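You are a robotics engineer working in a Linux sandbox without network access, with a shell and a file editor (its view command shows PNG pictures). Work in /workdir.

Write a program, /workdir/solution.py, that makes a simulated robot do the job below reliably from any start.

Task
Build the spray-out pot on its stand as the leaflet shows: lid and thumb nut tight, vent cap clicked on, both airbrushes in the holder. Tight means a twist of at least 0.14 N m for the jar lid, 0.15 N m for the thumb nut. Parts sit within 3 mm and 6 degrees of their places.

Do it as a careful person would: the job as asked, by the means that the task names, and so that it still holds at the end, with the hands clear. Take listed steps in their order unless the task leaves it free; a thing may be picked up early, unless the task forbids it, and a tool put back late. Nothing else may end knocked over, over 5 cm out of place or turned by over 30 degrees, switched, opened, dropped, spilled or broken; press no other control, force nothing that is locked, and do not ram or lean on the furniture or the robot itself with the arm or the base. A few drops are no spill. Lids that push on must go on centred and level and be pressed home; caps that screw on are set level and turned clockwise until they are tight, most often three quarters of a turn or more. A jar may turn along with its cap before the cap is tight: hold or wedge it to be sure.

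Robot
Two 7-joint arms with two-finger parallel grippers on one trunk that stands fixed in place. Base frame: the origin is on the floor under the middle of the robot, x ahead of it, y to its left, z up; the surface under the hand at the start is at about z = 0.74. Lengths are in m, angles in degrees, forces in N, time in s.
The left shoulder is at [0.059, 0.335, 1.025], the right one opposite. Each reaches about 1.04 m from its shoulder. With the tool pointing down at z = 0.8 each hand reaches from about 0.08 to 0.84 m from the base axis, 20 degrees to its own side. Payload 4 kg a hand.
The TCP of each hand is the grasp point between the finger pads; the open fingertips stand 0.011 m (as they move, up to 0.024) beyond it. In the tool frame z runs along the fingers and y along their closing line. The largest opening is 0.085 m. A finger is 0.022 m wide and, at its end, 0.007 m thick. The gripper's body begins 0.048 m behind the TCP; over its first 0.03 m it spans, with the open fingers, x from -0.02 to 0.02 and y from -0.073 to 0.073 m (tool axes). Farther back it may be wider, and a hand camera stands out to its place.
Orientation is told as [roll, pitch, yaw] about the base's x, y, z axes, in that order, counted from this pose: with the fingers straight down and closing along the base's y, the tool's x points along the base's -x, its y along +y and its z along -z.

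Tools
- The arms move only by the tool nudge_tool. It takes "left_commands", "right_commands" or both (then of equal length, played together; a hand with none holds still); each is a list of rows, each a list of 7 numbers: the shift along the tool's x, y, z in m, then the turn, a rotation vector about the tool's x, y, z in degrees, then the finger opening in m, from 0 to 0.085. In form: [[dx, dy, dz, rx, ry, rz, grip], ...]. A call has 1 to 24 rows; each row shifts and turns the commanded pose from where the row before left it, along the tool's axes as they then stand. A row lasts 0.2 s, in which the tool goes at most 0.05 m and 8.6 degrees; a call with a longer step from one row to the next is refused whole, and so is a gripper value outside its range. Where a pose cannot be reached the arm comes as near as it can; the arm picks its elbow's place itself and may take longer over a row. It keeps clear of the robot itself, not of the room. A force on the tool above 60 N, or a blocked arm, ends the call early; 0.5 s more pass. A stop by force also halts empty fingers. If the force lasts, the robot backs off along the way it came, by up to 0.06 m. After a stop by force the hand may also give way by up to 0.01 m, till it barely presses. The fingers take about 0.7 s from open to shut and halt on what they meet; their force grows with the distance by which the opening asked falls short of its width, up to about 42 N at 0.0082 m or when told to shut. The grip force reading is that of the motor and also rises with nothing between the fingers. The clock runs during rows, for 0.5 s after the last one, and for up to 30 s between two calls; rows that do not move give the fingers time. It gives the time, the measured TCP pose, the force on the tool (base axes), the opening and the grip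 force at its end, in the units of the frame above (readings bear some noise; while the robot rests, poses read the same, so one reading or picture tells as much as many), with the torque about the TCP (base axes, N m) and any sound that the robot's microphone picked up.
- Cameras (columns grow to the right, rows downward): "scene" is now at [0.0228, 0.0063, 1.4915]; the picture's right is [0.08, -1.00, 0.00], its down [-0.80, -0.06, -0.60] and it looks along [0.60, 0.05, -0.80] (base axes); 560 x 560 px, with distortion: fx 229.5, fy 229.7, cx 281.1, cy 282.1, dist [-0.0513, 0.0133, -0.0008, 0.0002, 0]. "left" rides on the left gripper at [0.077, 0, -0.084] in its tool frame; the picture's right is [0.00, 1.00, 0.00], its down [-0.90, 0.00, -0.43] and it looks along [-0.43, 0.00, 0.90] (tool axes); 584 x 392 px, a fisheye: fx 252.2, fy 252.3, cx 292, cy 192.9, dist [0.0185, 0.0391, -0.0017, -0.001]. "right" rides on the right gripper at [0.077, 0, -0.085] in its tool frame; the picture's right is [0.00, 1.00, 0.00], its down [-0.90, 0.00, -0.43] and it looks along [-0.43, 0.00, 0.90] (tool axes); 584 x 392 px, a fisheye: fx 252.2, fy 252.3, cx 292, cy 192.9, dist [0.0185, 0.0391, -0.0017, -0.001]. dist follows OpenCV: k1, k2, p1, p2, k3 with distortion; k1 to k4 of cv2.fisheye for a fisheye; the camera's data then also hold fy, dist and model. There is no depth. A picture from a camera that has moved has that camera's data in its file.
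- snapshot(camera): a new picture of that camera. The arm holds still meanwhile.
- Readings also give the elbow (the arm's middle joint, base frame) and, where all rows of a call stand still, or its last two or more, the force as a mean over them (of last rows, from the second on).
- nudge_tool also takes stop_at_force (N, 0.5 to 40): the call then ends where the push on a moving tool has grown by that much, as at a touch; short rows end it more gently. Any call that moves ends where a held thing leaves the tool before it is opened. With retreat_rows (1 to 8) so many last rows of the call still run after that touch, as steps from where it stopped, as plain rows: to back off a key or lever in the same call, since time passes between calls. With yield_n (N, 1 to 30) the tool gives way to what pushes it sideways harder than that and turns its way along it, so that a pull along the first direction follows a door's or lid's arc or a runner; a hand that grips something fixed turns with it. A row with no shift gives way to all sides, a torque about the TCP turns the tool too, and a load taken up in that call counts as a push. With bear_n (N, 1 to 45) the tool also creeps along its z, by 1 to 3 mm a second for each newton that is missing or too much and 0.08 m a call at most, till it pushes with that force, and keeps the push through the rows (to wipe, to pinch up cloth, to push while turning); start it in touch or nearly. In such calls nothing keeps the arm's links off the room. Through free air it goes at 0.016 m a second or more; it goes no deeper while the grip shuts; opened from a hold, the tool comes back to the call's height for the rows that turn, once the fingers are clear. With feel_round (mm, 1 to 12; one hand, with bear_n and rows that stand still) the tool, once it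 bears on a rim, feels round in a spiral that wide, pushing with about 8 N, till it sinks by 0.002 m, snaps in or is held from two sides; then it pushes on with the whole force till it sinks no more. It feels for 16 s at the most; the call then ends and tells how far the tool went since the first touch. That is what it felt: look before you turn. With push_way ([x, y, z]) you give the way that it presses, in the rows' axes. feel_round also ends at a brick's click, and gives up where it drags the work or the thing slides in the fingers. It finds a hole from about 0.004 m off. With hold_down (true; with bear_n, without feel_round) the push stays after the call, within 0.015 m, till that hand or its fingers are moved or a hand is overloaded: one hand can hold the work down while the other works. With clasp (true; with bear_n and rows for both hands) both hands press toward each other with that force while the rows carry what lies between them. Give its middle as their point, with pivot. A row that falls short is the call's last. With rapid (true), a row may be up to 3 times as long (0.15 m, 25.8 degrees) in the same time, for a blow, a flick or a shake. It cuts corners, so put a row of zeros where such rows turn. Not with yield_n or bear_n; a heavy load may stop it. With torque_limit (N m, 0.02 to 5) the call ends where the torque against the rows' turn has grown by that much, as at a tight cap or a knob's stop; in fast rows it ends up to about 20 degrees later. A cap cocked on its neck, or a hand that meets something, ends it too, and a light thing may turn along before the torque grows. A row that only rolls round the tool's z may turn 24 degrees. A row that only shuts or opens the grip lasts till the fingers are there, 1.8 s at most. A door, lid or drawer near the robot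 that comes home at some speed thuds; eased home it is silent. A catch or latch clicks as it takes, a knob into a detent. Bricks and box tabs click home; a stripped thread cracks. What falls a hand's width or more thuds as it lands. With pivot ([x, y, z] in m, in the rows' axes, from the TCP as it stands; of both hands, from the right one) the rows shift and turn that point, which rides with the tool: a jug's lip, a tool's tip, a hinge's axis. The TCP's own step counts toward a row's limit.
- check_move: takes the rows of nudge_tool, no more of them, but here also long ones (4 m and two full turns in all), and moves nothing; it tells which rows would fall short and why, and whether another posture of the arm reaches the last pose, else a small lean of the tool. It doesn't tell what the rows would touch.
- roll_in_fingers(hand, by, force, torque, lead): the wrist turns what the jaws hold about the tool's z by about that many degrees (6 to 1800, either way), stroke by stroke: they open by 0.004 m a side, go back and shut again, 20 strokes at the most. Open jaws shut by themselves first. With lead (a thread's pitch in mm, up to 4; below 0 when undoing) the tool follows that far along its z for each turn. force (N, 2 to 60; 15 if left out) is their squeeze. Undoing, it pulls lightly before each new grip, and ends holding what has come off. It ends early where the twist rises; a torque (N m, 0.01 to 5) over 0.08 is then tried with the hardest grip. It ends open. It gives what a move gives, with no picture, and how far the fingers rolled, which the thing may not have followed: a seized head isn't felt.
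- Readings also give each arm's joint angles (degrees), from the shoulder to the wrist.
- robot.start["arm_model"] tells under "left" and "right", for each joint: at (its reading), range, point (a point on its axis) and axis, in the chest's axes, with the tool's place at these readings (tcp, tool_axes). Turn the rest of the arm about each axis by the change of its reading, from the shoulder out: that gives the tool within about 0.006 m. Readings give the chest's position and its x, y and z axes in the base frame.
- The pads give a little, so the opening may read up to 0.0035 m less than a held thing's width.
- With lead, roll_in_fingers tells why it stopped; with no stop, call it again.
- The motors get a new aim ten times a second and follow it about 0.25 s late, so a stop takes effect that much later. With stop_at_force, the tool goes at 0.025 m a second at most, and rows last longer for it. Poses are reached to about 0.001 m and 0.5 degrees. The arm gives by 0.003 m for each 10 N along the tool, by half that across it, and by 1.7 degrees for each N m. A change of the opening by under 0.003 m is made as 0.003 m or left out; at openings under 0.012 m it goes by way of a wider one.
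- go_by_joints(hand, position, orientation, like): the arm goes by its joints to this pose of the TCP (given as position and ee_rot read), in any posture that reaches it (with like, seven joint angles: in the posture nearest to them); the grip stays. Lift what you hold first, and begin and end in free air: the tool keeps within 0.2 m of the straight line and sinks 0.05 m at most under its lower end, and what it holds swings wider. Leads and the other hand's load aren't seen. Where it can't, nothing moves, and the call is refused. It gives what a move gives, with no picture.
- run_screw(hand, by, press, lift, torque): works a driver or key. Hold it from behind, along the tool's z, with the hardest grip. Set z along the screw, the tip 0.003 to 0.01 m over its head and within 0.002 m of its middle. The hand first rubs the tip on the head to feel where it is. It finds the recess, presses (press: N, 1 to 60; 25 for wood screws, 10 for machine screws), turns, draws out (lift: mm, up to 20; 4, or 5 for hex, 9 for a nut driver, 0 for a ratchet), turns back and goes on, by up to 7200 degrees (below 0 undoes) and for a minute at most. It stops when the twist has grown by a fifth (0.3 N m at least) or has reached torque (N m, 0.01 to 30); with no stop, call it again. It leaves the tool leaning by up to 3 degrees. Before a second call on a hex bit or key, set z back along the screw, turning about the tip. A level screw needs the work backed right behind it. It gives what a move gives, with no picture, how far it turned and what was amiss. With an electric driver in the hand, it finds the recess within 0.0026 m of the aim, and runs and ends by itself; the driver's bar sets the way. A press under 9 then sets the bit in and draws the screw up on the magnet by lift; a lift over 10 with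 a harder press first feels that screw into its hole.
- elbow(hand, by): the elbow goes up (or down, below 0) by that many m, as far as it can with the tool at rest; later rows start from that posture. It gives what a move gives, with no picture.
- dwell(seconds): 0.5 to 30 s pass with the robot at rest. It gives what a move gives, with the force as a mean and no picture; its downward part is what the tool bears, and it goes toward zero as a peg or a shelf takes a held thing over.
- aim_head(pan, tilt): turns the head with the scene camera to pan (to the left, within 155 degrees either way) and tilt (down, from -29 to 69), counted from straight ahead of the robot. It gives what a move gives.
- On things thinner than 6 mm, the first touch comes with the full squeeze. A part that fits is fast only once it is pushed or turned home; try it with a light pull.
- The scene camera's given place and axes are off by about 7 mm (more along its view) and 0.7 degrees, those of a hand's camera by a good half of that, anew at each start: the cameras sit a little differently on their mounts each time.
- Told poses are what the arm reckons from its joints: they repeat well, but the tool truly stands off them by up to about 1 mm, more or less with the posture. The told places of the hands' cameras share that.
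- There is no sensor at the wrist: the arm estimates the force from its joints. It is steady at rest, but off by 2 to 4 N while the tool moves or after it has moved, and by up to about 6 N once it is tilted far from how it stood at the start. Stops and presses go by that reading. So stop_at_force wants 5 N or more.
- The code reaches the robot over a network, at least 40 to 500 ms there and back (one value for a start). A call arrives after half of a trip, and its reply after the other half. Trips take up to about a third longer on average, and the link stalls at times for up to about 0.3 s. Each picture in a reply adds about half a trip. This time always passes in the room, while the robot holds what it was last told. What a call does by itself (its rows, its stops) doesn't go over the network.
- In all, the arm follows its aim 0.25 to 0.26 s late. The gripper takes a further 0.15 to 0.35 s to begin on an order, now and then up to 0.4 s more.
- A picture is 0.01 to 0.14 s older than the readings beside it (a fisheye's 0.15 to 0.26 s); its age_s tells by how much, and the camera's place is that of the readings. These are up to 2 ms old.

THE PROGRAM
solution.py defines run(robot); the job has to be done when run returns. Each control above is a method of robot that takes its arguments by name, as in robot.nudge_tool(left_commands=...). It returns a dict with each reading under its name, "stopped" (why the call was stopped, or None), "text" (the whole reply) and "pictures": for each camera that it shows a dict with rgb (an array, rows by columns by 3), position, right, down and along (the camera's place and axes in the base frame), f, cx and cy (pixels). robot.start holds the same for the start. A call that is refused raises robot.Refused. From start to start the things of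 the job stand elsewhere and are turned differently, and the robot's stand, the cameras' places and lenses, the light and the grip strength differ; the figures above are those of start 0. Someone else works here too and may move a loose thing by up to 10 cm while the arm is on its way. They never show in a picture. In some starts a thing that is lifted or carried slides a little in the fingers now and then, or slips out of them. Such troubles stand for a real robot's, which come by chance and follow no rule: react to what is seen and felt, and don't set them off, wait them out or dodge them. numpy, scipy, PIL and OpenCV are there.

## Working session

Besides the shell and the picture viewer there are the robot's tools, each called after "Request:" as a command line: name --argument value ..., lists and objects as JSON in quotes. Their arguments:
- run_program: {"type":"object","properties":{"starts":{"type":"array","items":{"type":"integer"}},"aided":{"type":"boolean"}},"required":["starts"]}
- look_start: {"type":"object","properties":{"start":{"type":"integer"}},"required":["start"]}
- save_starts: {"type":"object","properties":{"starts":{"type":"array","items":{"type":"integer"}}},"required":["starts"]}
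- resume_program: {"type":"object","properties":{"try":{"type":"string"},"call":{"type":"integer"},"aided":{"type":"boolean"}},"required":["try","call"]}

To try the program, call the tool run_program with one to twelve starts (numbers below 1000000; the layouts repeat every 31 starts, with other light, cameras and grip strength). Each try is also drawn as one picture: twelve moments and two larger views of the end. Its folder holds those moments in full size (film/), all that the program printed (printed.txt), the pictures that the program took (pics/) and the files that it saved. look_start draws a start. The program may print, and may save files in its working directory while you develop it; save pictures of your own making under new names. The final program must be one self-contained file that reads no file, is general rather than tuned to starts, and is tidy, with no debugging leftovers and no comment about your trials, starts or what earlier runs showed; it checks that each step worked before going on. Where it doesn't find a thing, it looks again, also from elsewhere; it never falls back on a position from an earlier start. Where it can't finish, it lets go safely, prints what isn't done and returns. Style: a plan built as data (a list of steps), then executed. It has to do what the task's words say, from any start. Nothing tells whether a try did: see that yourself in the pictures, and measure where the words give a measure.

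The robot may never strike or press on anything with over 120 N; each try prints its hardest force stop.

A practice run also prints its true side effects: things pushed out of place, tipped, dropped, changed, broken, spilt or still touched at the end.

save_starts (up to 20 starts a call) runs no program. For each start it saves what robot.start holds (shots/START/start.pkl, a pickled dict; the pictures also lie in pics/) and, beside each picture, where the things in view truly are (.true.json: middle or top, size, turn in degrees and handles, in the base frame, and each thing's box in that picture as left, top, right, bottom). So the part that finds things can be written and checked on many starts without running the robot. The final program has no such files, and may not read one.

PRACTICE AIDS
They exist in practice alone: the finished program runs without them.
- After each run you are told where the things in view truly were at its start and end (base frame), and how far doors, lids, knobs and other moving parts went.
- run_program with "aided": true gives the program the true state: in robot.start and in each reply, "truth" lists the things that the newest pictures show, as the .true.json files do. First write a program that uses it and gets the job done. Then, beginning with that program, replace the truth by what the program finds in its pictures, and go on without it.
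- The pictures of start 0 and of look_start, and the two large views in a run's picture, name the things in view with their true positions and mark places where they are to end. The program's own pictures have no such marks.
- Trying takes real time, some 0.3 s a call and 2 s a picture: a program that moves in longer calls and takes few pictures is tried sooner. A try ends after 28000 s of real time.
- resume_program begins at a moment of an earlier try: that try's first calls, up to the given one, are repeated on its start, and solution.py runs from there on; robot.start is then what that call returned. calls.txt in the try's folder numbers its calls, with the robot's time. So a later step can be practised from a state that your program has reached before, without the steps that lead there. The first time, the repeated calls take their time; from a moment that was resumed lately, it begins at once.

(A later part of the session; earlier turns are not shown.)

```bash
cd /workdir; cat src/g_job.py
```

```text
# ---------------------------------------------------------------- fitting the parts

SNUG_TORQUE = 0.42


@dataclass
class Thread:
    pitch: float
    turns: float
    torque: float


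@dataclass
class Seat:
    """Where a part is set down: at a place (mm) in the frame of its support, entered from depth mm above.
    A threaded part goes on from there as it is turned. Seated, it may seem to lean by so many degrees."""
    part: str
    support: str
    place: tuple
    depth: float
    thread: Thread = None
    lean: float = 5.0


class Fitter(Worker):
    """The skills that the leaflet calls for."""

    def support(self, seat):
        return self.bench.parts.get(seat.support, self.bench.stand)

    def target(self, seat):
        support = self.support(seat).pose
        return frame(apply(support, np.array(seat.place) * MM), turn(Z, heading((support + self.bench.stand.pose)[:3, 0])))

    def proud(self, seat):
        """How many mm a part stands above its seat."""
        return (self.bench.parts[seat.part].pose - self.target(seat))[2, 3] / MM

    def measure(self, arm, seat, near, far):
        """Look with both hands at a part that is at its seat or just over it."""
        bench, part, support = self.bench, self.bench.parts[seat.part], self.support(seat)
        views = self.both_views(arm, part)
        if support is not bench.stand:
            bench.follow(support, views, leeway((0.7, 0.7, 0.1), (0.3, 0.3, 2)), FINE)
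        if not bench.track(part, views, near, far):
            part.doubtful = True
            raise Trouble(f"the {part.name} is not seen where it should be")

    def insert(self, arm, seat, yaw):
        """Bring the held part over its seat, see how it sits in the fingers, and feel it home."""
        part, hold = arm.load, arm.hold

        def tool(height):
            return self.target(seat) @ frame(height * MM * Z, turn(Z, yaw)) @ inverse(arm.hold)

        self.travel(arm, tool(seat.depth + 22))
        arm.go(tool(seat.depth + 12))
        axes = arm.aim[:3, :3]
        self.measure(arm, seat, leeway((1, 0.3, 1), (0.3, 0.7, 0.3), axes), leeway((4, 0.5, 4), (1, 12, 1), axes))
        arm.hold = inverse(arm.aim) @ part.pose
        if np.any(np.greater(gap(hold, arm.hold), (0.004, 8))):
            raise Trouble(f"the {part.name} has slid in the fingers")
        arm.go(tool(seat.depth + 3))
        arm.touch(tool(-5), 6, 0.002)
        if self.proud(seat) > 2.2:
            arm.press(10, feel_round=3)
        if self.proud(seat) > 3.5:
            raise Trouble(f"the {part.name} does not go home")

    def check(self, arm, seat):
        """See whether a part sits in its place, and note it if so."""
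        part = self.bench.parts[seat.part]
        part.support = None
        self.measure(arm, seat, leeway((1.5, 1.5, 1), (1, 1, 4)), leeway(6, 15))
        target = self.target(seat)
        off = inverse(target) @ squared(part.pose, target, 0 if seat.thread else part.period)
        if norm(off[:3, 3]) < 0.003 and angle(off[:3, 2], Z) < seat.lean and abs(heading(off[:3, 0])) < 4:
            part.support = self.support(seat)
            part.pose = squared(part.pose, target, part.period)

    def put(self, seat):
        """Set a part into its seat, in stages where one grasp will not do."""
        part = self.bench.parts[seat.part]
        for _ in range(5):
            if part.support:
                return
            self.locate(part)
            target = self.target(seat)
            move = self.choose(part, part.grips, alike(target, 0 if seat.thread else part.period), 15 if seat.thread else 100)
            if part.shape is BRUSH and part.pose[2, 2] < 0.8:
                staged = self.choose(part, part.grips, alike(target, 0))
                move = staged if move is None or move.cost > staged.cost + 2.5 else move
            if move is None:
                self.set_aside(part)
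                continue
            self.pick(part, move)
            self.insert(move.arm, seat, heading((inverse(target) @ move.target)[:3, 0]))
            self.release(move.arm)
            self.check(move.arm, seat)
        if not part.support:
            raise Trouble(f"the {part.name} does not sit in its place")

    def review(self, seat):
        """Look once more at a fitted part, and set it right if it has been disturbed."""
        part = self.bench.parts[seat.part]
        if part.support:
            self.check(self.look_at(part, self.arms, elevation=65).arm, seat)
        self.put(seat)

    def overhead(self, arm, part):
        """How awkward it is for an arm to work on a part from straight above."""
        pose = frame(part.centre + 0.055 * Z, turn(Z, 180) @ DOWN)
        return arm.strain(pose) + arm.posture(pose)[0]

    def station(self, arm, part, by=0):
        """Where to grasp an upright part from above so that the wrist has room to turn by some degrees."""
        upright = frame(part.pose[:3, 3], turn(Z, heading(part.pose[:3, 0])))

        def cost(pose):
            roll = arm.posture(pose)[2]
            ends = np.array([roll, roll - np.clip(by, -170, 170)])
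            return abs(roll - arm.posture(arm.aim)[2]) + 1000 * np.any(np.abs(ends - 192) > 150)

        return min((upright @ grasp.tool for grasp in grasps([replace(part.grips[0], pitches=(0,))])), key=cost)

    def straddle(self, arm, seat):
        """Bring the open fingers down on both sides of a fitted part."""
        part = self.bench.parts[seat.part]
        arm.jaws((part.grips[0].width + 17) * MM)
        self.travel(arm, backed(self.station(arm, part, 170), 0.035))
        self.measure(arm, seat, leeway((1, 1, 0.5), (0.5, 0.5, 4)), leeway(3, 4))
        if arm.touch(self.station(arm, part, 170), 9):
            raise Trouble(f"the fingers met something on their way to the {part.name}")

    def twist(self, arm, seat, by, torque, pitch=0.0):
        """Turn a straddled part clockwise. Tells whether the twist rose to the torque."""
        part, thread = self.bench.parts[seat.part], seat.thread
        arm.jaws((part.grips[0].width + 17) * MM)
        arm.go(self.station(arm, part, by))
        rolled, tight = arm.roll(by, torque, pitch)
        height = np.clip(self.proud(seat) - abs(pitch) * rolled / 360, -thread.pitch * thread.turns, 0)
        part.pose = shifted(part.pose, (height - self.proud(seat)) * MM * Z) @ frame(rot=turn(Z, -rolled))
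        self.measure(arm, seat, leeway((1, 1, 0.5), (0.5, 0.5, 8)), leeway(3, 4))
        return tight

    def screw_down(self, arm, seat):
        """Run a part down its thread, snug it, and try that it withstands the twist that is asked."""
        part, thread = self.bench.parts[seat.part], seat.thread
        stroke, proof = 170 if part.period else 900, thread.torque + 0.04
        self.straddle(arm, seat)
        for _ in range(math.ceil(360 * (thread.turns + 0.5) / stroke)):
            if self.twist(arm, seat, stroke, proof, thread.pitch):
                break
        if self.proud(seat) > 2.4 - thread.pitch * thread.turns:
            self.twist(arm, seat, -150, SNUG_TORQUE)
            raise Trouble(f"the {part.name} does not run down its thread")
        self.twist(arm, seat, 30, SNUG_TORQUE)
        if not any(self.twist(arm, seat, 20, proof) for _ in range(3)):
            raise Trouble(f"the {part.name} does not come tight")
        arm.go(backed(arm.aim, 0.035), step=0.012)

    def side_approach(self):
        """From where the jar can be held while the other arm turns the lid: the arm, its pose at
        the jar, the places that its hand passes, and the loose parts that are in its way."""
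        bench, options = self.bench, []
        jar, loose = bench.parts["jar"], [part for part in bench.things() if isinstance(part, Part) and not part.support]
        for arm, grasp in itertools.product(self.arms, list(grasps([JAR_SIDE_GRIP]))):
            poses = [backed(shifted(grasp.tool, jar.pose[:3, 3]), back) for back in (0, 0.025, 0.05)]
            hands = [arm.body(pose, FULL_OPENING)[0] for pose in poses]
            cost = max(map(arm.strain, poses)) + 2 * self.overhead(self.other(arm), bench.parts["lid"])
            if cost < math.inf and clearance(hands, bench.obstacles(jar, *loose)) > 0.002:
                in_the_way = [part for part in loose if clearance(hands, [part]) < 0.003]
                cost += angle(grasp.tool[:3, 2], -arm.side * Y) / 60 + 8 * len(in_the_way)
                cost += 10 * float(ramp(clearance(hands, bench.obstacles(jar, *in_the_way)), 0.008, 0))
                options.append((cost, arm, poses[0], hands, in_the_way))
        if not options:
            raise Trouble("the jar cannot be held from any side")
        return min(options, key=lambda option: option[0])[1:]

    def steady_jar(self):
        """Take hold of the jar from the side, under its lid."""
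        jar = self.bench.parts["jar"]
        arm, pose, hands, in_the_way = self.side_approach()
        grasp = inverse(jar.pose) @ pose
        for part in in_the_way:
            self.locate(part)
            self.set_aside(part, hands)
        self.park(self.other(arm))
        arm.jaws(0.08)
        self.travel(arm, backed(jar.pose @ grasp, 0.05))
        self.look(arm)
        if arm.touch(jar.pose @ grasp, 9):
            raise Trouble("the fingers met something on their way to the jar")
        arm.grip(jar, JAR_SIDE_GRIP.width * MM)
        return arm

    def tighten_lid(self, seat):
        holder = self.steady_jar()
        self.screw_down(self.other(holder), seat)
        self.release(holder)

    def handier(self, part):
        """The arm that is better placed to work on a part from above; the other makes room."""
        arm = min(self.arms, key=lambda a: self.overhead(a, part) + 2 * norm(a.aim[:2, 3] - part.centre[:2]))
        if norm(arm.aim[:2, 3] - part.centre[:2]) > 0.03:
            self.park(self.other(arm))
        return arm

    def tighten_nut(self, seat):
        self.screw_down(self.handier(self.bench.parts[seat.part]), seat)

    def face_port(self, seat):
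        """Turn the shut jar in its ring, clockwise only, until the lid's port looks to the front."""
        lid = self.bench.parts[seat.part]
        arm = self.handier(lid)
        self.straddle(arm, seat)
        for _ in range(6):
            off = heading((inverse(self.bench.stand.pose) @ lid.pose)[:3, 0])
            if abs(off) < 4.5:
                arm.go(backed(arm.aim, 0.035), step=0.012)
                return
            self.twist(arm, seat, float(np.clip(off % 360, 6, 170)), SNUG_TORQUE)
        raise Trouble("the jar does not turn in its ring")

    def click_on(self, seat):
        """Press on the cap with the fingertips, harder each time, until it snaps."""
        cap = self.bench.parts[seat.part]
        self.put(seat)
        arm = self.handier(cap)
        arm.jaws(0.012)
        top = apply(cap.pose, 2 * cap.shape.centre)
        pose = frame(top + fingertip(0.012) * Z, self.station(arm, cap)[:3, :3])
        self.travel(arm, backed(pose, 0.012))
        arm.touch(backed(pose, -0.004), 6, 0.002)
        for force in (15, 25, 35, 45):
            arm.press(force)
            clicked = any("snap" in listener.heard for listener in self.arms)
            if clicked:
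                break
        arm.go(backed(pose, 0.02), step=0.008)
        self.check(arm, seat)
        if not (clicked and cap.support):
            raise Trouble(f"the {cap.name} does not click on")

    def withdraw(self):
        """Put down what is still held and take both hands away."""
        for arm in self.arms:
            if arm.load:
                self.set_aside(arm.load)
        for arm in sorted(self.arms, key=lambda a: -a.aim[2, 3]):
            self.park(arm)

    def carry_out(self, step):
        """Do a step, starting it afresh after any trouble. Tells whether it got done."""
        self.used_places.clear()
        for arm in self.arms:
            arm.shunned.clear()
        for attempt in range(ATTEMPTS):
            try:
                if attempt:
                    self.recover()
                step.skill(self, *step.arguments)
                return True
            except (Trouble, self.robot.Refused) as trouble:
                print(f"{step.words}: {trouble}")
        return False


# ---------------------------------------------------------------- the plan

ATTEMPTS = 8


@dataclass
class Step:
    words: str
    skill: object
    arguments: tuple = ()


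JAR_SEAT = Seat("jar", "stand", (0, 62, 12), 15)
GUARD_SEAT = Seat("splash guard", "jar", (0, 0, 42), 27)
LID_SEAT = Seat("lid", "jar", (0, 0, 62.5), 18, Thread(pitch=3, turns=1.5, torque=0.14))
FILTER_SEAT = Seat("filter", "lid", (0, 0, 27.3), 5)
CAP_SEAT = Seat("vent cap", "lid", (0, 0, 28), 15)
POST_SEAT = Seat("post", "stand", (0, -58, 12), 26)
BAR_SEAT = Seat("holder bar", "post", (0, 0, 85), 23)
NUT_SEAT = Seat("thumb nut", "post", (0, 0, 103), 5, Thread(pitch=1, turns=6, torque=0.15))
INNER_SEAT = Seat("first airbrush", "holder bar", (0, 40, 32), 17, lean=7.5)
OUTER_SEAT = Seat("second airbrush", "holder bar", (0, -40, 32), 17, lean=7.5)

PLAN = [
    Step("find the stand and the parts", Fitter.survey),
    Step("set the jar into the stand's ring", Fitter.put, (JAR_SEAT,)),
    Step("hang the splash guard into the jar", Fitter.put, (GUARD_SEAT,)),
    Step("set the lid on the jar", Fitter.put, (LID_SEAT,)),
    Step("screw the lid tight", Fitter.tighten_lid, (LID_SEAT,)),
    Step("turn the lid's port to the front", Fitter.face_port, (LID_SEAT,)),
    Step("set the filter into the lid", Fitter.put, (FILTER_SEAT,)),
    Step("click the vent cap on", Fitter.click_on, (CAP_SEAT,)),
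    Step("set the post into its socket", Fitter.put, (POST_SEAT,)),
    Step("set the holder bar on the post", Fitter.put, (BAR_SEAT,)),
    Step("set the thumb nut on the stud", Fitter.put, (NUT_SEAT,)),
    Step("screw the thumb nut tight", Fitter.tighten_nut, (NUT_SEAT,)),
    Step("set the first airbrush into the holder", Fitter.put, (INNER_SEAT,)),
    Step("set the second airbrush into the holder", Fitter.put, (OUTER_SEAT,)),
    Step("see that the first airbrush still sits right", Fitter.review, (INNER_SEAT,)),
]
LET_GO = [Step("free the hands", Fitter.recover), Step("take the hands away", Fitter.withdraw)]


def run(robot):
    fitter = Fitter(robot)
    left_over = list(itertools.dropwhile(fitter.carry_out, PLAN))
    left_over += [step for step in LET_GO if not fitter.carry_out(step)]
    print("Not done: " + "; ".join(step.words for step in left_over) if left_over else "The pot is built.")
```

```bash
cd /workdir; cat src/c_vision.py src/d_find.py
```

```text
# ---------------------------------------------------------------- pictures

WOOD_COLOUR = np.array([165.0, 140.0, 108.0])
COARSE = [(9, True)] * 3 + [(5, True)] * 2
FINE = [(4, False)] * 2 + [(3, False)] * 2 + [(2, False)] * 2


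def ramp(value, zero, one):
    return np.clip((value - zero) / (one - zero), 0, 1)


def likeness(image, colour):
    """How much each pixel of a balanced picture looks like a colour of the kit, from 0 to 1."""
    r, g, b = np.moveaxis(image + 4, -1, 0)
    light = (r + g + b) / 3
    grey = ramp(np.abs(r - b) / light, 0.34, 0.16)
    tests = {
        "red": lambda: ramp((r - g) / r, 0.2, 0.45) * ramp((g - b) / r, 0.25, 0.13),
        "blue": lambda: ramp((b - r) / b, 0.12, 0.42) * ramp((b - g) / b, 0.05, 0.2) * ramp(b, 25, 50),
        "brass": lambda: ramp((g - b) / g, 0.28, 0.5) * ramp((r - g) / r, 0.5, 0.38),
        "white": lambda: 0.4 * ramp(light, 75, 115) * grey + 0.6 * ramp(b, 135, 185) * ramp(g, 160, 195),
        "paper": lambda: ramp(g, 140, 175) * ramp(np.abs(r - b) / light, 0.34, 0.25),
        "black": lambda: ramp(light, 118, 88) * grey,
        "slate": lambda: grey,
        "wood": lambda: ramp((r - b) / light, 0.14, 0.32) * ramp((r - g) / r, 0.4, 0.28),
        "glass": lambda: ramp((g - 0.56 * r - 0.44 * b) / light, 0.01, 0.09) * ramp((r - b) / light, 0.55, 0.4)
        * ramp((b - r) / light, 0.35, 0.2),
    }
    return tests[colour]().astype(np.float32)


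def sample(image, pixels, mode=cv2.INTER_LINEAR):
    pixels = np.asarray(pixels, np.float32)
    if pixels.ndim == 2:
        return sample(image, pixels[:, None], mode)[:, 0]
    return cv2.remap(image, pixels[..., 0], pixels[..., 1], mode)


def in_sight(points, eye, things):
    """Which points none of the things hides from the eye. The jar is clear."""
    seen, rays = np.ones(len(points), bool), unit(points - eye)
    for thing in things:
        towards = thing.centre - eye
        near = seen & (towards @ towards - (rays @ towards) ** 2 < thing.shape.radius ** 2)
        if thing.shape is not JAR and near.any():
            back = inverse(thing.pose)
            shrink = -0.8 * MM if thing.name == "hand" else 0.6 * MM
            seen[near] = ~thing.shape.hides(apply(back, points[near]), apply(back, eye), shrink)
    return seen


class View:
    """A picture from a hand's camera. The arm holds the correction of the camera's mount; slip is
    this picture's own small correction of the told pose."""

    def __init__(self, picture, arm, opening, others=()):
        axes = np.stack([picture["right"], picture["down"], picture["along"]], 1)
        self.told = frame(picture["position"], Rotation.from_matrix(axes).as_matrix())
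        self.arm, self.opening, self.others, self.slip = arm, opening, list(others), np.zeros(6)
        self.focal = np.array([picture["f"], picture.get("fy", picture["f"])])
        self.middle = np.array([picture["cx"], picture["cy"]]) - 0.5
        self.lens = np.r_[np.asarray(picture["dist"])[::-1], 1.0]
        self.image = cv2.GaussianBlur(np.asarray(picture["rgb"], np.float32), (0, 0), 0.7)
        self.gain, self.maps = np.ones(3), {}
        rows, columns = np.indices(self.image.shape[:2])
        self.inside = (np.hypot(columns - self.middle[0], rows - self.middle[1]) < 1.12 * self.focal[0]).astype(np.uint8)
        self.inside[:4] = self.inside[-4:] = 0

    @property
    def pose(self):
        return twisted(self.told, self.slip, self.told[:3, 3]) @ self.arm.mount

    @property
    def tool(self):
        return twisted(self.told, self.slip, self.told[:3, 3]) @ inverse(CAMERA)

    @property
    def hand(self):
        return Thing("hand", jaws_shape(round(self.opening / MM)), self.tool)

    def project(self, points):
        local = apply(inverse(self.pose), points)
        aside = np.linalg.norm(local[..., :2], axis=-1, keepdims=True) + 1e-12
        off_axis = np.minimum(np.arctan2(aside, local[..., 2:]), 1.6)
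        return self.middle + self.focal * local[..., :2] / aside * off_axis * np.polyval(self.lens, off_axis ** 2)

    def read(self, image, points, things=()):
        """The image's values at many points, and which of them no hand or thing covers."""
        free = self.inside.copy()
        for thing in [self.hand] + self.others + list(things):
            for piece in thing.shape.solids:
                outline = cv2.convexHull(self.project(apply(thing.pose, piece.skin())).astype(np.int32))
                cv2.fillConvexPoly(free, outline, 0)
        pixels = self.project(points)
        return sample(image, pixels), sample(cv2.erode(free, np.ones((5, 5))), pixels, cv2.INTER_NEAREST) > 0

    def balance(self, wood, things):
        """Scale the channels so that these points of the board show its usual colour."""
        values, seen = self.read(self.image, wood, things)
        if seen.sum() > 20:
            self.arm.gain = self.gain * WOOD_COLOUR / np.maximum(np.median(values[seen], axis=0), 1)
        self.image = (self.image * self.arm.gain / self.gain).astype(np.float32)
        self.gain, self.maps = self.arm.gain, {}

    def colour(self, name):
        if name not in self.maps:
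            self.maps[name] = likeness(self.image, name)
        return self.maps[name]

    def sees(self, points, things):
        """Which points are in the picture, with neither a hand nor one of the things before them."""
        framed = sample(self.inside, self.project(points), cv2.INTER_NEAREST) > 0
        return framed & in_sight(points, self.pose[:3, 3], [self.hand] + self.others + list(things))


class Trace:
    """The edges of a thing that one view should show."""

    def __init__(self, thing, view, others):
        self.thing, self.view, shape = thing, view, thing.shape
        eye = apply(inverse(thing.pose), view.pose[:3, 3])
        edges = [piece.edges(eye) for piece in shape.pieces]
        points, tangents = joined(edges)
        kinds = np.repeat([(bool(p.colour), p.soft) for p in shape.pieces], [len(e[0]) for e in edges], axis=0)
        keep = np.ones(len(points), bool) if others is None else view.sees(apply(thing.pose, points), others)
        if shape is not JAR:
            keep[keep] = ~shape.hides(points[keep], eye)
        points, tangents, (painted, soft) = points[keep], tangents[keep], kinds[keep].T
        aside = unit(np.cross(points - eye, tangents)) * 0.9 * MM
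        left, right = (shape.painted.hides(eye + 3 * (points - eye + sign * aside), eye, 0.0) for sign in (1, -1))
        outline = (left != right) & painted
        keep = outline | ~soft
        self.points, self.outline = points[keep], outline[keep]
        self.tangents = np.where(left[:, None], -tangents, tangents)[keep]

    def place(self):
        """Points in the room, their pixels, and the directions along and across (outward on an outline)."""
        points = apply(self.thing.pose, self.points)
        pixels = self.view.project(points)
        along = unit(self.view.project(apply(self.thing.pose, self.points + 0.1 * MM * self.tangents)) - pixels)
        return points, pixels, along, along[:, ::-1] * (-1, 1)

    def match(self, reach, by_colour):
        """Look across each edge for the picture's edge: points, normals, offsets (pixels), weights."""
        points, pixels, along, across = self.place()
        by_colour = by_colour and self.outline.sum() > 8
        image = self.view.colour(self.thing.shape.colour) if by_colour else self.view.image
        steps = np.arange(-reach - 1, reach + 1.01, 0.5)
        lines = pixels[:, None] + steps[:, None] * across[:, None]
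        strips = [sample(image, lines + k * along[:, None], cv2.INTER_CUBIC) for k in (-1.2, 0, 1.2)]
        profile = sum(strips) / 3
        drop = profile[:, :-2] - profile[:, 2:]
        slope = 60 * np.maximum(drop, 0) * self.outline[:, None] if by_colour else np.linalg.norm(drop, axis=2)
        before, peak, after = slope[:, :-2], slope[:, 1:-1], slope[:, 2:]
        steps = steps[2:-2]
        merit = np.where((peak >= before) & (peak > after), peak ** 0.7 * np.exp(-(steps / reach) ** 2), 0)
        best = (np.arange(len(points)), merit.argmax(1))
        bend = np.minimum(before[best] - 2 * peak[best] + after[best], -1e-6)
        offsets = steps[best[1]] + np.clip(0.25 * (before[best] - after[best]) / bend, -0.5, 0.5)
        askew = 0 if by_colour else np.sum((strips[0] - strips[2])[:, 2:-2][best] ** 2, axis=1)
        return points, across, offsets, (merit[best] > 0) * peak[best] ** 2 / (peak[best] ** 2 + 1.5 * askew + 20)

    def merit(self):
        """Per point, how well it lies on an edge; per outline point, how well the colour ends there."""
        _, _, offsets, weights = self.match(2, False)
        points, pixels, _, across = self.place()
        slack = 0.5 + 0.3 * MM * self.view.focal[0] / norm(points[0] - self.view.pose[:3, 3])
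        contrast = np.zeros(0)
        if self.outline.any():
            inner, outer = (sample(self.view.colour(self.thing.shape.colour), (pixels + k * across)[self.outline])
                            for k in (-2, 2.5))
            contrast = inner - outer
        return weights * np.exp(-(offsets / slack) ** 2), contrast


def traces(thing, views, others):
    found = [Trace(thing, view, others) for view in views]
    return [trace for trace in found if len(trace.points) > 8]


def agreement(thing, views, others):
    """How well the views bear out the thing's pose, from 0 to 1."""
    merits = [trace.merit() for trace in traces(thing, views, others)]
    if not merits:
        return 0.0
    on_edge, contrast = joined(merits)
    edges = float(on_edge.sum()) / (len(on_edge) + 6)
    return edges if len(contrast) < 8 or thing.shape is JAR else math.sqrt(edges * max(contrast.mean(), 0))


def evidence(thing, views, others):
    """How much more of the thing's edges the views show than chance would."""
    return sum(float(np.sum(trace.merit()[0] - 0.4)) for trace in traces(thing, views, others))


def leeway(shift, degrees, axes=np.eye(3)):
    """Prior on a pose: spreads (mm and degrees) along and about the given axes, as an information matrix."""
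    spread = np.r_[np.broadcast_to(shift, 3) * MM, np.radians(np.broadcast_to(degrees, 3))]
    both = np.kron(np.eye(2), axes)
    return both @ np.diag(1 / np.maximum(spread, 1e-6) ** 2) @ both.T


def fit(priors, views, others=(), passes=COARSE + FINE, slip=False, mounts=False, pads=False):
    """Move things (a dict of thing: leeway) until their edges lie on those in the views. With slip, each
    view's own pose is corrected too; with mounts, the cameras are calibrated; pads adds the fingers' marks."""
    things = list(priors)
    arms = list(dict.fromkeys(view.arm for view in views)) if mounts else []
    loose = list(views) if slip else []
    slot = {item: np.arange(6) + 6 * k for k, item in enumerate(things + loose + arms)}
    prior = block_diag(*priors.values(), *[leeway(0.3, 0.05)] * len(loose), *[leeway(6, 0.6)] * len(arms))
    moved = np.zeros(len(prior))
    for view in loose:
        moved[slot[view]] = view.slip
    for count, (reach, by_colour) in enumerate(passes):
        if count % 3 == 0:
            seen = [trace for thing in things
                    for trace in traces(thing, views, [t for t in list(others) + things if t is not thing])]
            if pads:
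                seen += [Trace(Thing("pads", pad_marks(v.opening), v.tool), v, None) for v in views]
        normal, pull = prior.copy(), -prior @ moved
        for trace in seen:
            view, thing = trace.view, trace.thing
            if thing.name == "pads":
                thing.pose = view.tool
            points, across, offsets, weights = trace.match(reach, by_colour)
            pixels = view.project(points + 1e-6 * np.vstack([np.zeros(3), np.eye(3)])[:, None])
            rate = np.sum((pixels[1:] - pixels[0]) * across, axis=2).T / 1e-6
            eye = view.pose
            levers = np.cross(points - eye[:3, 3], rate)
            blocks = {view.arm: -np.hstack([rate @ eye[:3, :3], levers @ eye[:3, :3]])} if mounts else {}
            if thing in slot:
                blocks[thing] = np.hstack([rate, np.cross(points - thing.centre, rate)])
                blocks.update({view: -np.hstack([rate, levers])} if slip else {})
            columns, jacobian = np.concatenate([slot[item] for item in blocks]), np.hstack(list(blocks.values()))
            weights = weights / (1 + (offsets / (0.25 * reach)) ** 2) / (0.4 * reach) ** 2
            normal[np.ix_(columns, columns)] += jacobian.T @ (jacobian * weights[:, None])
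            pull[columns] += jacobian.T @ (weights * offsets)
        step = np.linalg.solve(normal, pull)
        moved += step
        for thing in things:
            thing.pose = twisted(thing.pose, step[slot[thing]], thing.centre)
        for view in loose:
            view.slip = moved[slot[view]]
        for arm in arms:
            arm.mount = arm.mount @ twisted(np.eye(4), step[slot[arm]], np.zeros(3))


# ---------------------------------------------------------------- finding things

CELL = 4 * MM


def grid(low, high, pitch):
    xs, ys = (np.arange(a, b + pitch / 2, pitch) for a, b in zip(low, high))
    return np.stack(np.broadcast_arrays(xs[:, None], ys, 0.0), -1)


def within(points, low, high):
    return np.all((points[..., :2] > low) & (points[..., :2] < high), axis=-1)


def votes(readings):
    """Mean of what several views read at the same points; it fades where few of them see a point."""
    return sum(values * seen for values, seen in readings) / (sum(seen for _, seen in readings) + 0.4)


def spots(vote, radius, count):
    """The cells in which a patch of about this radius stands out most, each with its long direction."""
    size = radius / CELL
    response = cv2.GaussianBlur(vote, (0, 0), 0.5 * size) - 0.8 * cv2.GaussianBlur(vote, (0, 0), 1.2 * size)
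    cells = np.moveaxis(np.indices(vote.shape), 0, -1)
    least = max(0.2 * response.max(), 0.015)
    for _ in range(count):
        peak = np.unravel_index(response.argmax(), vote.shape)
        if response[peak] < least:
            return
        near = np.linalg.norm(cells - peak, axis=2) < 1.1 * size
        spread = np.cov(cells[near].T, aweights=vote[near] ** 2 + 1e-9)
        response[near] = 0
        yield peak, heading(np.linalg.eigh(spread)[1][:, 1])


def spun(thing, poses, views, others):
    """The one of these poses, turned about the thing's axis, in which its telltale matches best."""
    feature, axis, angles = TELLTALES[thing.shape]
    return max((pose @ frame(rot=turn(axis, degrees)) for pose in poses for degrees in angles),
               key=lambda pose: evidence(Thing("telltale", feature, pose), views, [thing.at(pose), *others]))


class Bench:
    """What is known of the work place."""

    def __init__(self):
        self.board, self.stand = Thing("board", BOARD), Thing("stand", STAND)
        self.leaflet, self.clutter = Thing("leaflet", LEAFLET), Thing("clutter", CLUTTER)
        self.parts = make_parts()

    def things(self, *without):
        everything = [self.board, self.stand, self.leaflet, self.clutter, *self.parts.values()]
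        return [thing for thing in everything if thing.pose is not None and thing not in without]

    def ground(self, points):
        """Height of the table, the board or the stand's plate under each point."""
        on_board = within(apply(inverse(self.board.pose), points), BOARD_LOW, BOARD_HIGH)
        on_plate = within(apply(inverse(self.stand.pose), points), -PLATE[:2] / 2, PLATE[:2] / 2)
        return self.board.pose[2, 3] - BOARD_THICKNESS * ~on_board + PLATE[2] * on_plate

    def height(self, things):
        """How far the lowest point of these things is over the ground."""
        points = np.vstack([thing.skin for thing in things])
        return float(np.min(points[:, 2] - self.ground(points)))

    def obstacles(self, *without):
        return self.things(self.board, *without) + [Thing("blocks", BLOCKS, self.board.pose)]

    def balance(self, view):
        if self.board.pose is not None:
            wood = grid(BOARD_LOW + 0.015, BOARD_HIGH - 0.015, 0.015).reshape(-1, 3)
            view.balance(apply(self.board.pose, wood), self.things(self.board, self.clutter))

    def find_board(self, views):
        """Look for a warm rectangle with the grey stand on it. Tells whether there is one."""
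        points = grid((0.1, -0.8), (1.1, 0.8), CELL) + Z * (TABLE_HEIGHT + BOARD_THICKNESS)
        readings = []
        for view in views:
            warmth, seen = view.read(np.log((view.image[..., 0] + 4) / (view.image[..., 2] + 4)), points)
            readings.append((ramp(warmth - np.percentile(warmth[seen], 35), 0.08, 0.3) - 0.5, seen))
        vote, best = votes(readings), 0.2
        for yaw in range(-40, 41, 2):
            local = grid((-0.44, -0.44), (0.44, 0.44), CELL) @ turn(Z, yaw)
            plate, board = within(local, -PLATE[:2] / 2, PLATE[:2] / 2), within(local, BOARD_LOW, BOARD_HIGH)
            border = within(local, BOARD_LOW - 0.04, BOARD_HIGH + 0.04) & ~board
            kernel = sum(k * area / area.sum() for k, area in ((0.5, board & ~plate), (-0.25, plate), (-0.25, border)))
            score = cv2.filter2D(vote, -1, kernel, borderType=cv2.BORDER_CONSTANT)
            if score.max() > best:
                best, self.board.pose = score.max(), frame(points.reshape(-1, 3)[score.argmax()], turn(Z, yaw))
        self.stand.pose = self.clutter.pose = self.board.pose
        return self.board.pose is not None

    def calibrate(self, views):
        """Fit board, stand and the cameras' mounts together. Tells whether the views agree with the result."""
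        for view in views:
            self.balance(view)
        priors = {thing: leeway((20, 20, 3), (0.01, 0.01, 3)) for thing in (self.board, self.stand)}
        fit(priors, views, passes=[(18, True)] * 3 + COARSE + FINE, slip=True, mounts=True)
        fit(priors, views, passes=FINE[2:], slip=True, mounts=True, pads=True)
        self.clutter.pose = self.board.pose
        return agreement(self.stand, views, [self.board]) > 0.5

    def find_leaflet(self, views):
        """The leaflet leans behind the board, anywhere along it."""
        sheet = grid((0.01, -0.2), (0.12, 0.2), 0.01).reshape(-1, 3) @ LEAFLET_LEAN.T
        poses = [self.board.pose @ frame((0.215, y, -BOARD_THICKNESS)) for y in np.arange(-0.2, 0.2, 0.005)]
        points = np.array([apply(pose, sheet) for pose in poses])
        vote = votes([view.read(view.colour("paper"), points) for view in views])
        self.leaflet.pose = poses[vote.mean(1).argmax()]
        fit({self.leaflet: leeway((15, 15, 1), (0.01, 0.01, 4))}, views, passes=[(14, True)] * 3 + COARSE)

    def lowered(self, shape, rot, place):
        """The pose in which a shape, held in this attitude with its middle over a place, touches the ground."""
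        pose = frame(place - rot @ shape.centre, rot)
        points = apply(pose, shape.skin)
        return shifted(pose, Z * np.max(self.ground(points) - points[:, 2]))

    def settled(self, shape, rot, place):
        """The same, after it has tipped as far as it would."""
        for step in (8, 8, 8, 4, 4, 2, 2, 1, 0.5):
            tips = [rot] + [turn(turn(Z, way) @ X, step) @ rot for way in range(0, 360, 45)]
            rot = min(tips, key=lambda r: apply(self.lowered(shape, r, place), shape.centre)[2])
        return self.lowered(shape, rot, place)

    def guesses(self, part, rest, place, direction):
        """Poses of a part whose coloured patch shows at this place, long in this direction."""
        painted = part.shape.painted
        extent = np.ptp(painted.corners @ rest.T, axis=0)
        if max(extent[:2]) > 2 * min(extent[:2]):
            yaws = direction - 90 * extent[:2].argmax() + np.array([0, 180])
        else:
            yaws = [0] if abs(rest[2, 2]) > 0.99 else range(0, 360, 45)
        for yaw in yaws:
            rot = turn(Z, yaw) @ rest
            middle = place + rot @ (part.shape.centre - painted.centre)
            level, leaning = self.lowered(part.shape, rot, middle), self.settled(part.shape, rot, middle)
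            yield from [leaning] if gap(level, leaning)[1] < 12 else [leaning, level]

    def best_views(self, thing, views, others, count=5):
        points = apply(thing.pose, thing.shape.skin[::5])
        worth = [view.sees(points, others).mean() ** 2 / norm(view.pose[:3, 3] - thing.centre) for view in views]
        return [views[k] for k in np.argsort(worth)[::-1][:count] if worth[k] > 0.8]

    def trial(self, part, pose, views):
        """Fit a part from a first guess: the weight of the evidence, the fitted copy and the views that show it."""
        copy, others = part.at(pose), self.things(part)
        views = self.best_views(copy, views, others)
        if len(views) < 2:
            return 0.0, copy, views
        height = self.height([copy])
        fit({copy: leeway((8, 8, 1.5), (4, 4, 15))}, views, others)
        overlaps = any(other.distance(copy.centre[None])[0] < 0 for other in others)
        likelihood = 0 if overlaps else 1 - 0.4 * ramp(abs(self.height([copy]) - height), 2.5 * MM, 4.5 * MM)
        return likelihood * agreement(copy, views, others), copy, views

    def polish(self, part, views):
        """Fit a part finely, as it leans or set level, whichever the views bear out."""
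        others, rot, fits = self.things(part), part.pose[:3, :3], []
        level = self.lowered(part.shape, swing(rot[:, 2], Z * np.sign(rot[2, 2])) @ rot, part.centre)
        for pose, tilt, favour in [(part.pose, 4, 0)] + [(level, 0.01, 0.04)] * (gap(level, part.pose)[1] < 10):
            copy, prior = part.at(pose), leeway((2, 2, tilt / 4), (tilt, tilt, 4))
            fit({copy: prior}, views, others, COARSE[3:] + FINE)
            if part.shape in TELLTALES:
                flipped = copy.pose @ turned(frame(), turn(Y, 180), part.shape.painted.centre)
                may_be_flipped = part.shape is not BRUSH and self.height([part.at(flipped)]) > -3 * MM
                copy.pose = spun(copy, [copy.pose] + [flipped] * may_be_flipped, views, others)
                fit({copy: prior}, views, others, FINE)
            fits.append((agreement(copy, views, others) + favour, copy.pose))
        part.pose = max(fits, key=lambda pair: pair[0])[1]
        if not part.period:
            part.pose = part.pose @ frame(rot=turn(Z, heading(-Z @ part.pose[:3, :3])))

    def find(self, part, views):
        """Search the views for a loose part. Tells whether it was found."""
        trials = [self.trial(part, self.board.pose @ store, views) for store in part.stores]
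        painted, colour = part.shape.painted, part.shape.colour or "black"
        if not any(trial[0] > part.seen_from for trial in trials):
            points = apply(self.board.pose, grid(AREA_LOW, AREA_HIGH, CELL))
            points[..., 2] = self.ground(points) + 0.55 * np.ptp(painted.corners, axis=0).min()
            covers = self.things(part, self.board, self.clutter, *[self.stand] * (colour != "black"))
            vote = votes([view.read(view.colour(colour), points, covers) for view in views])
            for cell, direction in spots(vote, painted.radius, 4):
                for rest in part.rests:
                    trials += [self.trial(part, pose, views) for pose in self.guesses(part, rest, points[cell], direction)]
        score, copy, views = max(trials, key=lambda trial: trial[0], default=(0, None, []))
        part.doubtful = score < part.seen_from
        if not part.doubtful:
            part.pose = copy.pose
            self.polish(part, views)
        return not part.doubtful

    def carry_along(self, thing, before):
        """A thing has moved from the pose before: what is fitted on it has moved with it."""
        for part in self.parts.values():
            if part.support is thing:
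                earlier, part.pose = part.pose, thing.pose @ inverse(before) @ part.pose
                self.carry_along(part, earlier)

    def register(self, view):
        """Correct the pose of a new view, and that of the stand, by the board's and the stand's edges."""
        fixed = {self.board: leeway(0.05, 0.01), self.stand: leeway((0.5, 0.5, 0.05), (0.01, 0.01, 0.3))}
        before = self.stand.pose
        fit(fixed, [view], self.things(*fixed), [(6, False)] + FINE, slip=True)
        self.carry_along(self.stand, before)

    def follow(self, thing, views, prior, passes):
        """Correct the pose of a thing that is about where it is believed to be."""
        before = thing.pose
        fit({thing: prior}, views, self.things(thing), passes)
        self.carry_along(thing, before)

    def shows(self, part, views):
        return agreement(part, views, self.things(part)) > min(0.8 * part.seen_from, 0.27)

    def track(self, part, views, near, far):
        """Fit a part that is most likely within the near leeway of its believed pose, but may be
        anywhere within the far one. Tells whether the views show it."""
        others, believed = self.things(part), part.at(part.pose)
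        fit({part: near}, views, others, FINE)
        best = max(1.1 * agreement(part, views, others) + 0.04, 0.8 * part.seen_from)
        twists = np.random.default_rng(0).multivariate_normal(np.zeros(6), np.linalg.inv(far), 40)
        for count, twist in enumerate([np.zeros(6), *twists]):
            if count > 5 and best > part.seen_from + 0.15:
                break
            copy = part.at(twisted(believed.pose, twist, believed.centre))
            fit({copy: far}, views, others)
            moved = np.r_[copy.centre - believed.centre, np.radians(rotvec((copy.pose @ inverse(believed.pose))[:3, :3]))]
            score = agreement(copy, views, others) - 0.015 * min(moved @ far @ moved, 8)
            if score > best:
                best, part.pose = score, copy.pose
        if part.shape in TELLTALES:
            copy = part.at(spun(part, [part.pose], views, others))
            fit({copy: near}, views, others, FINE)
            if agreement(copy, views, others) > agreement(part, views, others) + 0.01:
                part.pose = copy.pose
        return self.shows(part, views)
```

```bash
cd /workdir; cat dev/rec.py dev/x1.py dev/mk.sh dev/rs.py dev/st.py dev/j.py dev/ed.py dev/lg.sh; ls runs | tail -30; ls dev
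```

```text
# ======================= DEV WRAPPER =======================
import pickle, time as _time, traceback, base64, zlib
np.set_printoptions(precision=4,suppress=True,linewidth=200)
TN={'post':'square post','lid':'jar lid','filter':'vent filter','first airbrush':'red-handled airbrush','second airbrush':'red-handled airbrush','stand':'pot stand'}
STD=('time','left_','right_','chest','head pan')
LOG=[]
def log(*a): LOG.append(' '.join(str(x) for x in a))
class Rec:
    def __init__(s,robot,n0=0): s.r=robot; s.start=robot.start; s.Refused=robot.Refused; s.calls=[('start',{},s.pack(robot.start))]; s.truth=[]; s.n=n0; s.t=0
    def pack(s,r):
        r=dict(r)
        if r.get('pictures'): r['pictures']={c:{**p,'rgb':cv2.imencode('.png',np.asarray(p['rgb']),[cv2.IMWRITE_PNG_COMPRESSION,1])[1].tobytes()} for c,p in r['pictures'].items()}
        return r
    def __getattr__(s,name):
        def call(**kw):
            s.n+=1
            try: r=getattr(s.r,name)(**kw)
            except s.Refused as e:
                s.calls.append((name,kw,str(e))); log(f'  #{s.n}',name,'REFUSED',e); raise
            s.calls.append((name,kw,s.pack(r)))
            if name=='snapshot': s.truth=r.get('truth',[]); log(f'  #{s.n} snap',kw['camera']); return r
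            s.t=r.get('time',s.t)
            extra=' | '.join(l for l in r['text'].split('\n') if not l.startswith(STD) and 'joints allow' not in l).replace("; the commanded pose now lies on the row's line, as far along as the tool got",'').replace('the force on the tool changed by as much as was asked','TOUCH').replace('; the commanded pose is now the measured one','')
            h=kw.get('hand') or ('left' if 'left_commands' in kw else 'right' if 'right_commands' in kw else None)
            if h and 'time' in r:
                rows=kw.get(h+'_commands',[]); o={k:v for k,v in kw.items() if 'commands' not in k and k not in('hand','push_way','like','position','orientation')}
                log(f"  #{s.n} t{r['time']} {name[:5]} {h[0]} n{len(rows)}",o or '',r[h+'_position'],r[h+'_ee_rot'],'F',r[h+'_wrist_force'],'T',r[h+'_torque'],'op',r[h+'_opening'],r[h+'_grip_force'],extra)
            elif extra.strip(): log(f'  #{s.n}',name,extra)
            return r
        return call
def truth_of(rec,th):
    c=[t for t in rec.truth if t['name']==TN.get(th.name,th.name)]
    if not c or th.pose is None: return ''
    t=min(c,key=lambda t:norm(t['centre']-th.centre)); return f"err {np.round((th.centre-t['centre'])*1000,1)} true tilt {t['tilt']} yaw {t['yaw']}"
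def describe(th): return 'none' if th.pose is None else f"{np.round(th.pose[:3,3]*1000,1)} tilt {angle(th.pose[:3,2],Z):.1f} yaw {heading(th.pose[:3,0]):.1f}"
def after(cls,name,fn):
    old=getattr(cls,name)
    def new(self,*a,**k):
        t=_time.process_time(); r=old(self,*a,**k); fn(self,r,_time.process_time()-t,*a,**k); return r
    setattr(cls,name,new)
REC=None
def instrument():
    old=Bench.trial
    def trial(b,*a): r=old(b,*a); TR.append(r[0]); return r
    Bench.trial=trial; TR=[]
    def fnd(b,r,t,p,v,*a,**k): log('FIND',p.name,r,describe(p),[round(x,2) for x in sorted(TR)[::-1][:3]],truth_of(REC,p),f'{t:.1f}s'); TR.clear()
    after(Bench,'find',fnd)
    after(Bench,'shows',lambda b,r,t,p,v: log('SHOWS',[f.name for f in traceback.extract_stack() if f.name in('pick','insert','check','straddle','twist','search')][-1:],p.name,r,[round(agreement(p,[x],b.things(p)),2) for x in v[:3]],describe(p),truth_of(REC,p)))
    after(Worker,'choose',lambda w,m,t,p,*a,**k: log('CHOOSE',p.name,m and f"{m.arm.name} cost {m.cost:.1f} open {m.opening:.3f} take-tilt {angle((p.pose@m.grasp.tool)[:3,2],-Z):.0f} give-tilt {angle((m.target@m.grasp.tool)[:3,2],-Z):.0f} tool {np.round(m.grasp.tool[:3,3]*1000,1)} postures {np.round(m.arm.posture(p.pose@m.grasp.tool),3)} {np.round(m.arm.posture(m.target@m.grasp.tool),3)}",f'{t:.1f}s'))
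    oldt=Bench.track
    def track(b,p,*a):
        q=p.at(p.pose); t=_time.process_time(); r=oldt(b,p,*a); d=(p.centre-q.centre)*1000; e=rotvec(p.pose[:3,:3]@q.pose[:3,:3].T)
        CASES[-1].update(believed=q.pose,priors=a[1:])
        log('   JUMP' if norm(d)>2 or norm(e)>3 else '   moved',p.name,np.round(d,1),np.round(e,1),f'{_time.process_time()-t:.1f}s'); return r
    Bench.track=track
    after(Fitter,'check',lambda w,r,t,arm,seat: log('CHECK',seat.part,w.bench.parts[seat.part].support is not None,np.round((w.bench.parts[seat.part].pose-w.target(seat))[:3,3]*1000,1)))
    after(Fitter,'twist',lambda w,r,t,arm,seat,*a: log('TWIST',seat.part,r,'proud',round(w.proud(seat),1)))
    after(Fitter,'insert',lambda w,r,t,arm,seat,*a: log('INSERTED',seat.part,'proud',round(w.proud(seat),1)))
_print=print
def print(*a):
    if LOG[-40:].count("PRINT "+" ".join(map(str,a)))==0: _print(*a)
    log("PRINT",*a)
def state(w):
    b=w.bench; al=[b.board,b.stand,b.leaflet,b.clutter,*b.parts.values()]
    return dict(poses={t.name:t.pose for t in al},doubt={p.name:p.doubtful for p in b.parts.values()},sup={p.name:p.support and p.support.name for p in b.parts.values()},arms=[dict(mount=a.mount,gain=a.gain,aim=a.aim,asked=a.asked,hold=a.hold,width=a.width,load=a.load and a.load.name) for a in w.arms])
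def restore(w,s):
    b=w.bench; al={t.name:t for t in [b.board,b.stand,b.leaflet,b.clutter,*b.parts.values()]}
    for n,p in s['poses'].items(): al[n].pose=p
    for n,p in s['sup'].items(): al[n].support=al.get(p)
    for n in s['sup']: al[n].doubtful=s.get('doubt',{}).get(n,False)
    for a,d in zip(w.arms,s['arms']): a.__dict__.update(d); a.load=al.get(d['load'])
CASES=[]
def record_cases():
    old=View.__init__
    def init(v,*a,**k): old(v,*a,**k); v.n=len(REC.calls)-1
    View.__init__=init
    def case(kind):
        def f(b,r,t,p,views,*a,**k):
            CASES.append(dict(kind=kind,where=[f.name for f in traceback.extract_stack()][-4:-2],part=p.name,ok=r,truth=REC.truth,n=REC.n,poses={t.name:t.pose for t in b.things()},
              views=[dict(n=v.n,arm=v.arm.name,mount=v.arm.mount,slip=v.slip,gain=v.gain,opening=v.opening,others=[(o.pose,round(abs(o.shape.pieces[0].corners[:,1]).min()*2000)) for o in v.others]) for v in views]))
        return f
    after(Bench,'shows',case('shows')); after(Bench,'find',case('find'))
RESUME=None; CK={}
def experiment(body):
    def run(robot):
        global REC
        REC=Rec(robot,RESUME[1] if RESUME else 0); instrument(); record_cases(); w=Fitter(REC)
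        if RESUME: restore(w,RESUME[2])
        try: body(w); CK['end']=(REC.n,state(w))
        except Exception: log(traceback.format_exc()); print(traceback.format_exc()[-600:])
        finally:
            open('log.txt','w').write('\n'.join(LOG)+'\n')
            for n,o in (('calls',REC.calls),('cases',CASES),('ck',CK)): pickle.dump(o,open(n+'.pkl','wb'))
    return run
def mark(w,n): CK[n]=(REC.n,state(w)); log('=====',n,REC.n,'t',REC.t)
def true(w,arm,*names):
    for t in REC.snapshot(camera=arm.name)['truth']:
        if t['name'] in names: log('   TRUE',t['name'],t['centre'],t.get('yaw'),t.get('tilt'))
def whole(w,stop=None):
    k0=int(RESUME[0]) if RESUME else 0; ok=True
    for k,step in enumerate(PLAN[:stop]):
        if k<k0: continue
        mark(w,str(k)); log('STEP',step.words)
        if not w.carry_out(step): print('FAILED',step.words); ok=False; break
    mark(w,'99')
    for step in LET_GO:
        if not w.carry_out(step): print('FAILED',step.words)
    T=REC.snapshot(camera='scene').get('truth',[])
    for t in T: log('END',t['name'],t['centre'],t.get('yaw'),t.get('tilt'))
    print('done' if ok else 'NOT DONE')
@experiment
def run(w): whole(w)
#!/bin/bash
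cd /workdir; cat src/*.py dev/rec.py dev/$1 > solution.py; python3 -c "import solution"
# usage: rs.py run checkpoint script  -> solution.py with embedded state
import sys,pickle,base64,zlib,glob
n,st=pickle.load(open(f'/workdir/runs/{sys.argv[1]}/ck.pkl','rb'))[sys.argv[2]]
src=''.join(open(f).read() for f in sorted(glob.glob('/workdir/src/*.py')))+open('/workdir/dev/rec.py').read()
src+=f"\nRESUME=({sys.argv[2]!r},{n},pickle.loads(zlib.decompress(base64.b64decode({base64.b64encode(zlib.compress(pickle.dumps(st)))!r}))))\n"+open('/workdir/dev/'+sys.argv[3]).read()
open('/workdir/solution.py','w').write(src); compile(src,'s','exec'); print('call',n)
from h import *
from replay import Replay
def fitter(run,step):
    n,s=pickle.load(open(f'/workdir/runs/{run}/ck.pkl','rb'))[str(step)]
    w=Fitter(Replay(run)); b=w.bench; al={t.name:t for t in [b.board,b.stand,b.leaflet,b.clutter,*b.parts.values()]}
    for k,p in s['poses'].items(): al[k].pose=p
    for k,p in s['sup'].items(): al[k].support=al.get(p); al[k].doubtful=s['doubt'][k]
    for a,d in zip(w.arms,s['arms']): a.__dict__.update(d); a.load=al.get(d['load'])
    return w
import pickle,sys,numpy as np
for run in sys.argv[1:]:
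    c=pickle.load(open(f'/workdir/runs/{run}/calls.pkl','rb'))
    for h in ('left','right'):
        J=[(i,n[:5],len(kw.get(h+'_commands',[])),r[h+'_position'],r[h+'_ee_rot'],r[h+'_joint angles'],r[h+'_elbow']) for i,(n,kw,r) in enumerate(c) if isinstance(r,dict) and (h+'_commands' in kw or kw.get('hand')==h)]
        tang=lambda j:abs(j[0])>135 or abs(j[2])>85 or abs(j[4])>130 or j[5]<0
        shown=0
        for k in range(1,len(J)):
            if (tang(J[k][5]) and not tang(J[k-1][5]) or J[k][6][2]<1.0<=J[k-1][6][2]) and shown<3:
                shown+=1; print(run,h)
                for j in J[max(k-2,0):k+4]: print('   ',j[0],j[1],j[2],np.round(j[3],2),np.round(j[4]).astype(int),np.round(j[5]).astype(int),np.round(j[6],2))
def sub(f,*pairs):
    import glob
    f=glob.glob('/workdir/src/'+f+'*')[0]; s=open(f).read()
    for a,b in zip(pairs[::2],pairs[1::2]):
        if isinstance(a,tuple):
            assert s.count(a[0])==1,(f,a[0],s.count(a[0])); i=s.index(a[0]); j=s.index(a[1],i+1) if a[1] else len(s); s=s[:i]+b+s[j:]
        else:
            assert s.count(a)==1,(f,a,s.count(a)); s=s.replace(a,b)
    open(f,'w').write(s)
#!/bin/bash
# lg.sh RUN [from-step] [to-step]: compact log
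awk -v a="${2:-0}" -v b="${3:-999}" '/^=====/{k=$2+0} k>=a&&k<=b' /workdir/runs/$1/log.txt | grep -v -e ' snap ' -e 'nudge . n[0-9]*  .*op [0-9.]* [0-9.]* $' -e '^   moved' -e "'stop_at_force': 9} .*op [0-9.]* [0-9.]* $" -e ^END -e ^STEP | sed -e 's/ T \[[^]]*\]//' -e 's/ postures.*//' | cut -c1-${W:-210}
014_start7
015_start7
016_start7
017_start7
018_start7
019_start7
020_start7
021_start14
022_start14
023_start0
023_start1
023_start11
023_start16
023_start2
023_start20
023_start22
023_start6
024_start1
025_start0
025_start10
025_start11
025_start12
025_start13
025_start22
025_start3
025_start4
025_start5
025_start7
025_start8
025_start9
cam.py
e1.py
e2.py
e3.py
e4.py
e5.py
e6.py
e7.py
ed.py
h.py
j.py
last.sh
lg.sh
lib0.py
lib1.py
m1.pkl
m1.py
m2.pkl
m2.py
m3.py
m4.py
m5.py
measure.py
mk.sh
rec.py
replay.py
rs.py
st.py
t1.py
t10.py
t11.py
t12.py
t13.py
t14.py
t15.py
t16.py
t17.py
t18.py
t19.py
t2.py
t3.py
t4.py
t5.py
t6.py
t7.py
t8.py
t9.py
v0.py
x1.py
x2.py
x3.py
x4.py
x5.py
x6.py
x7.py
x8.py
x9.py
```

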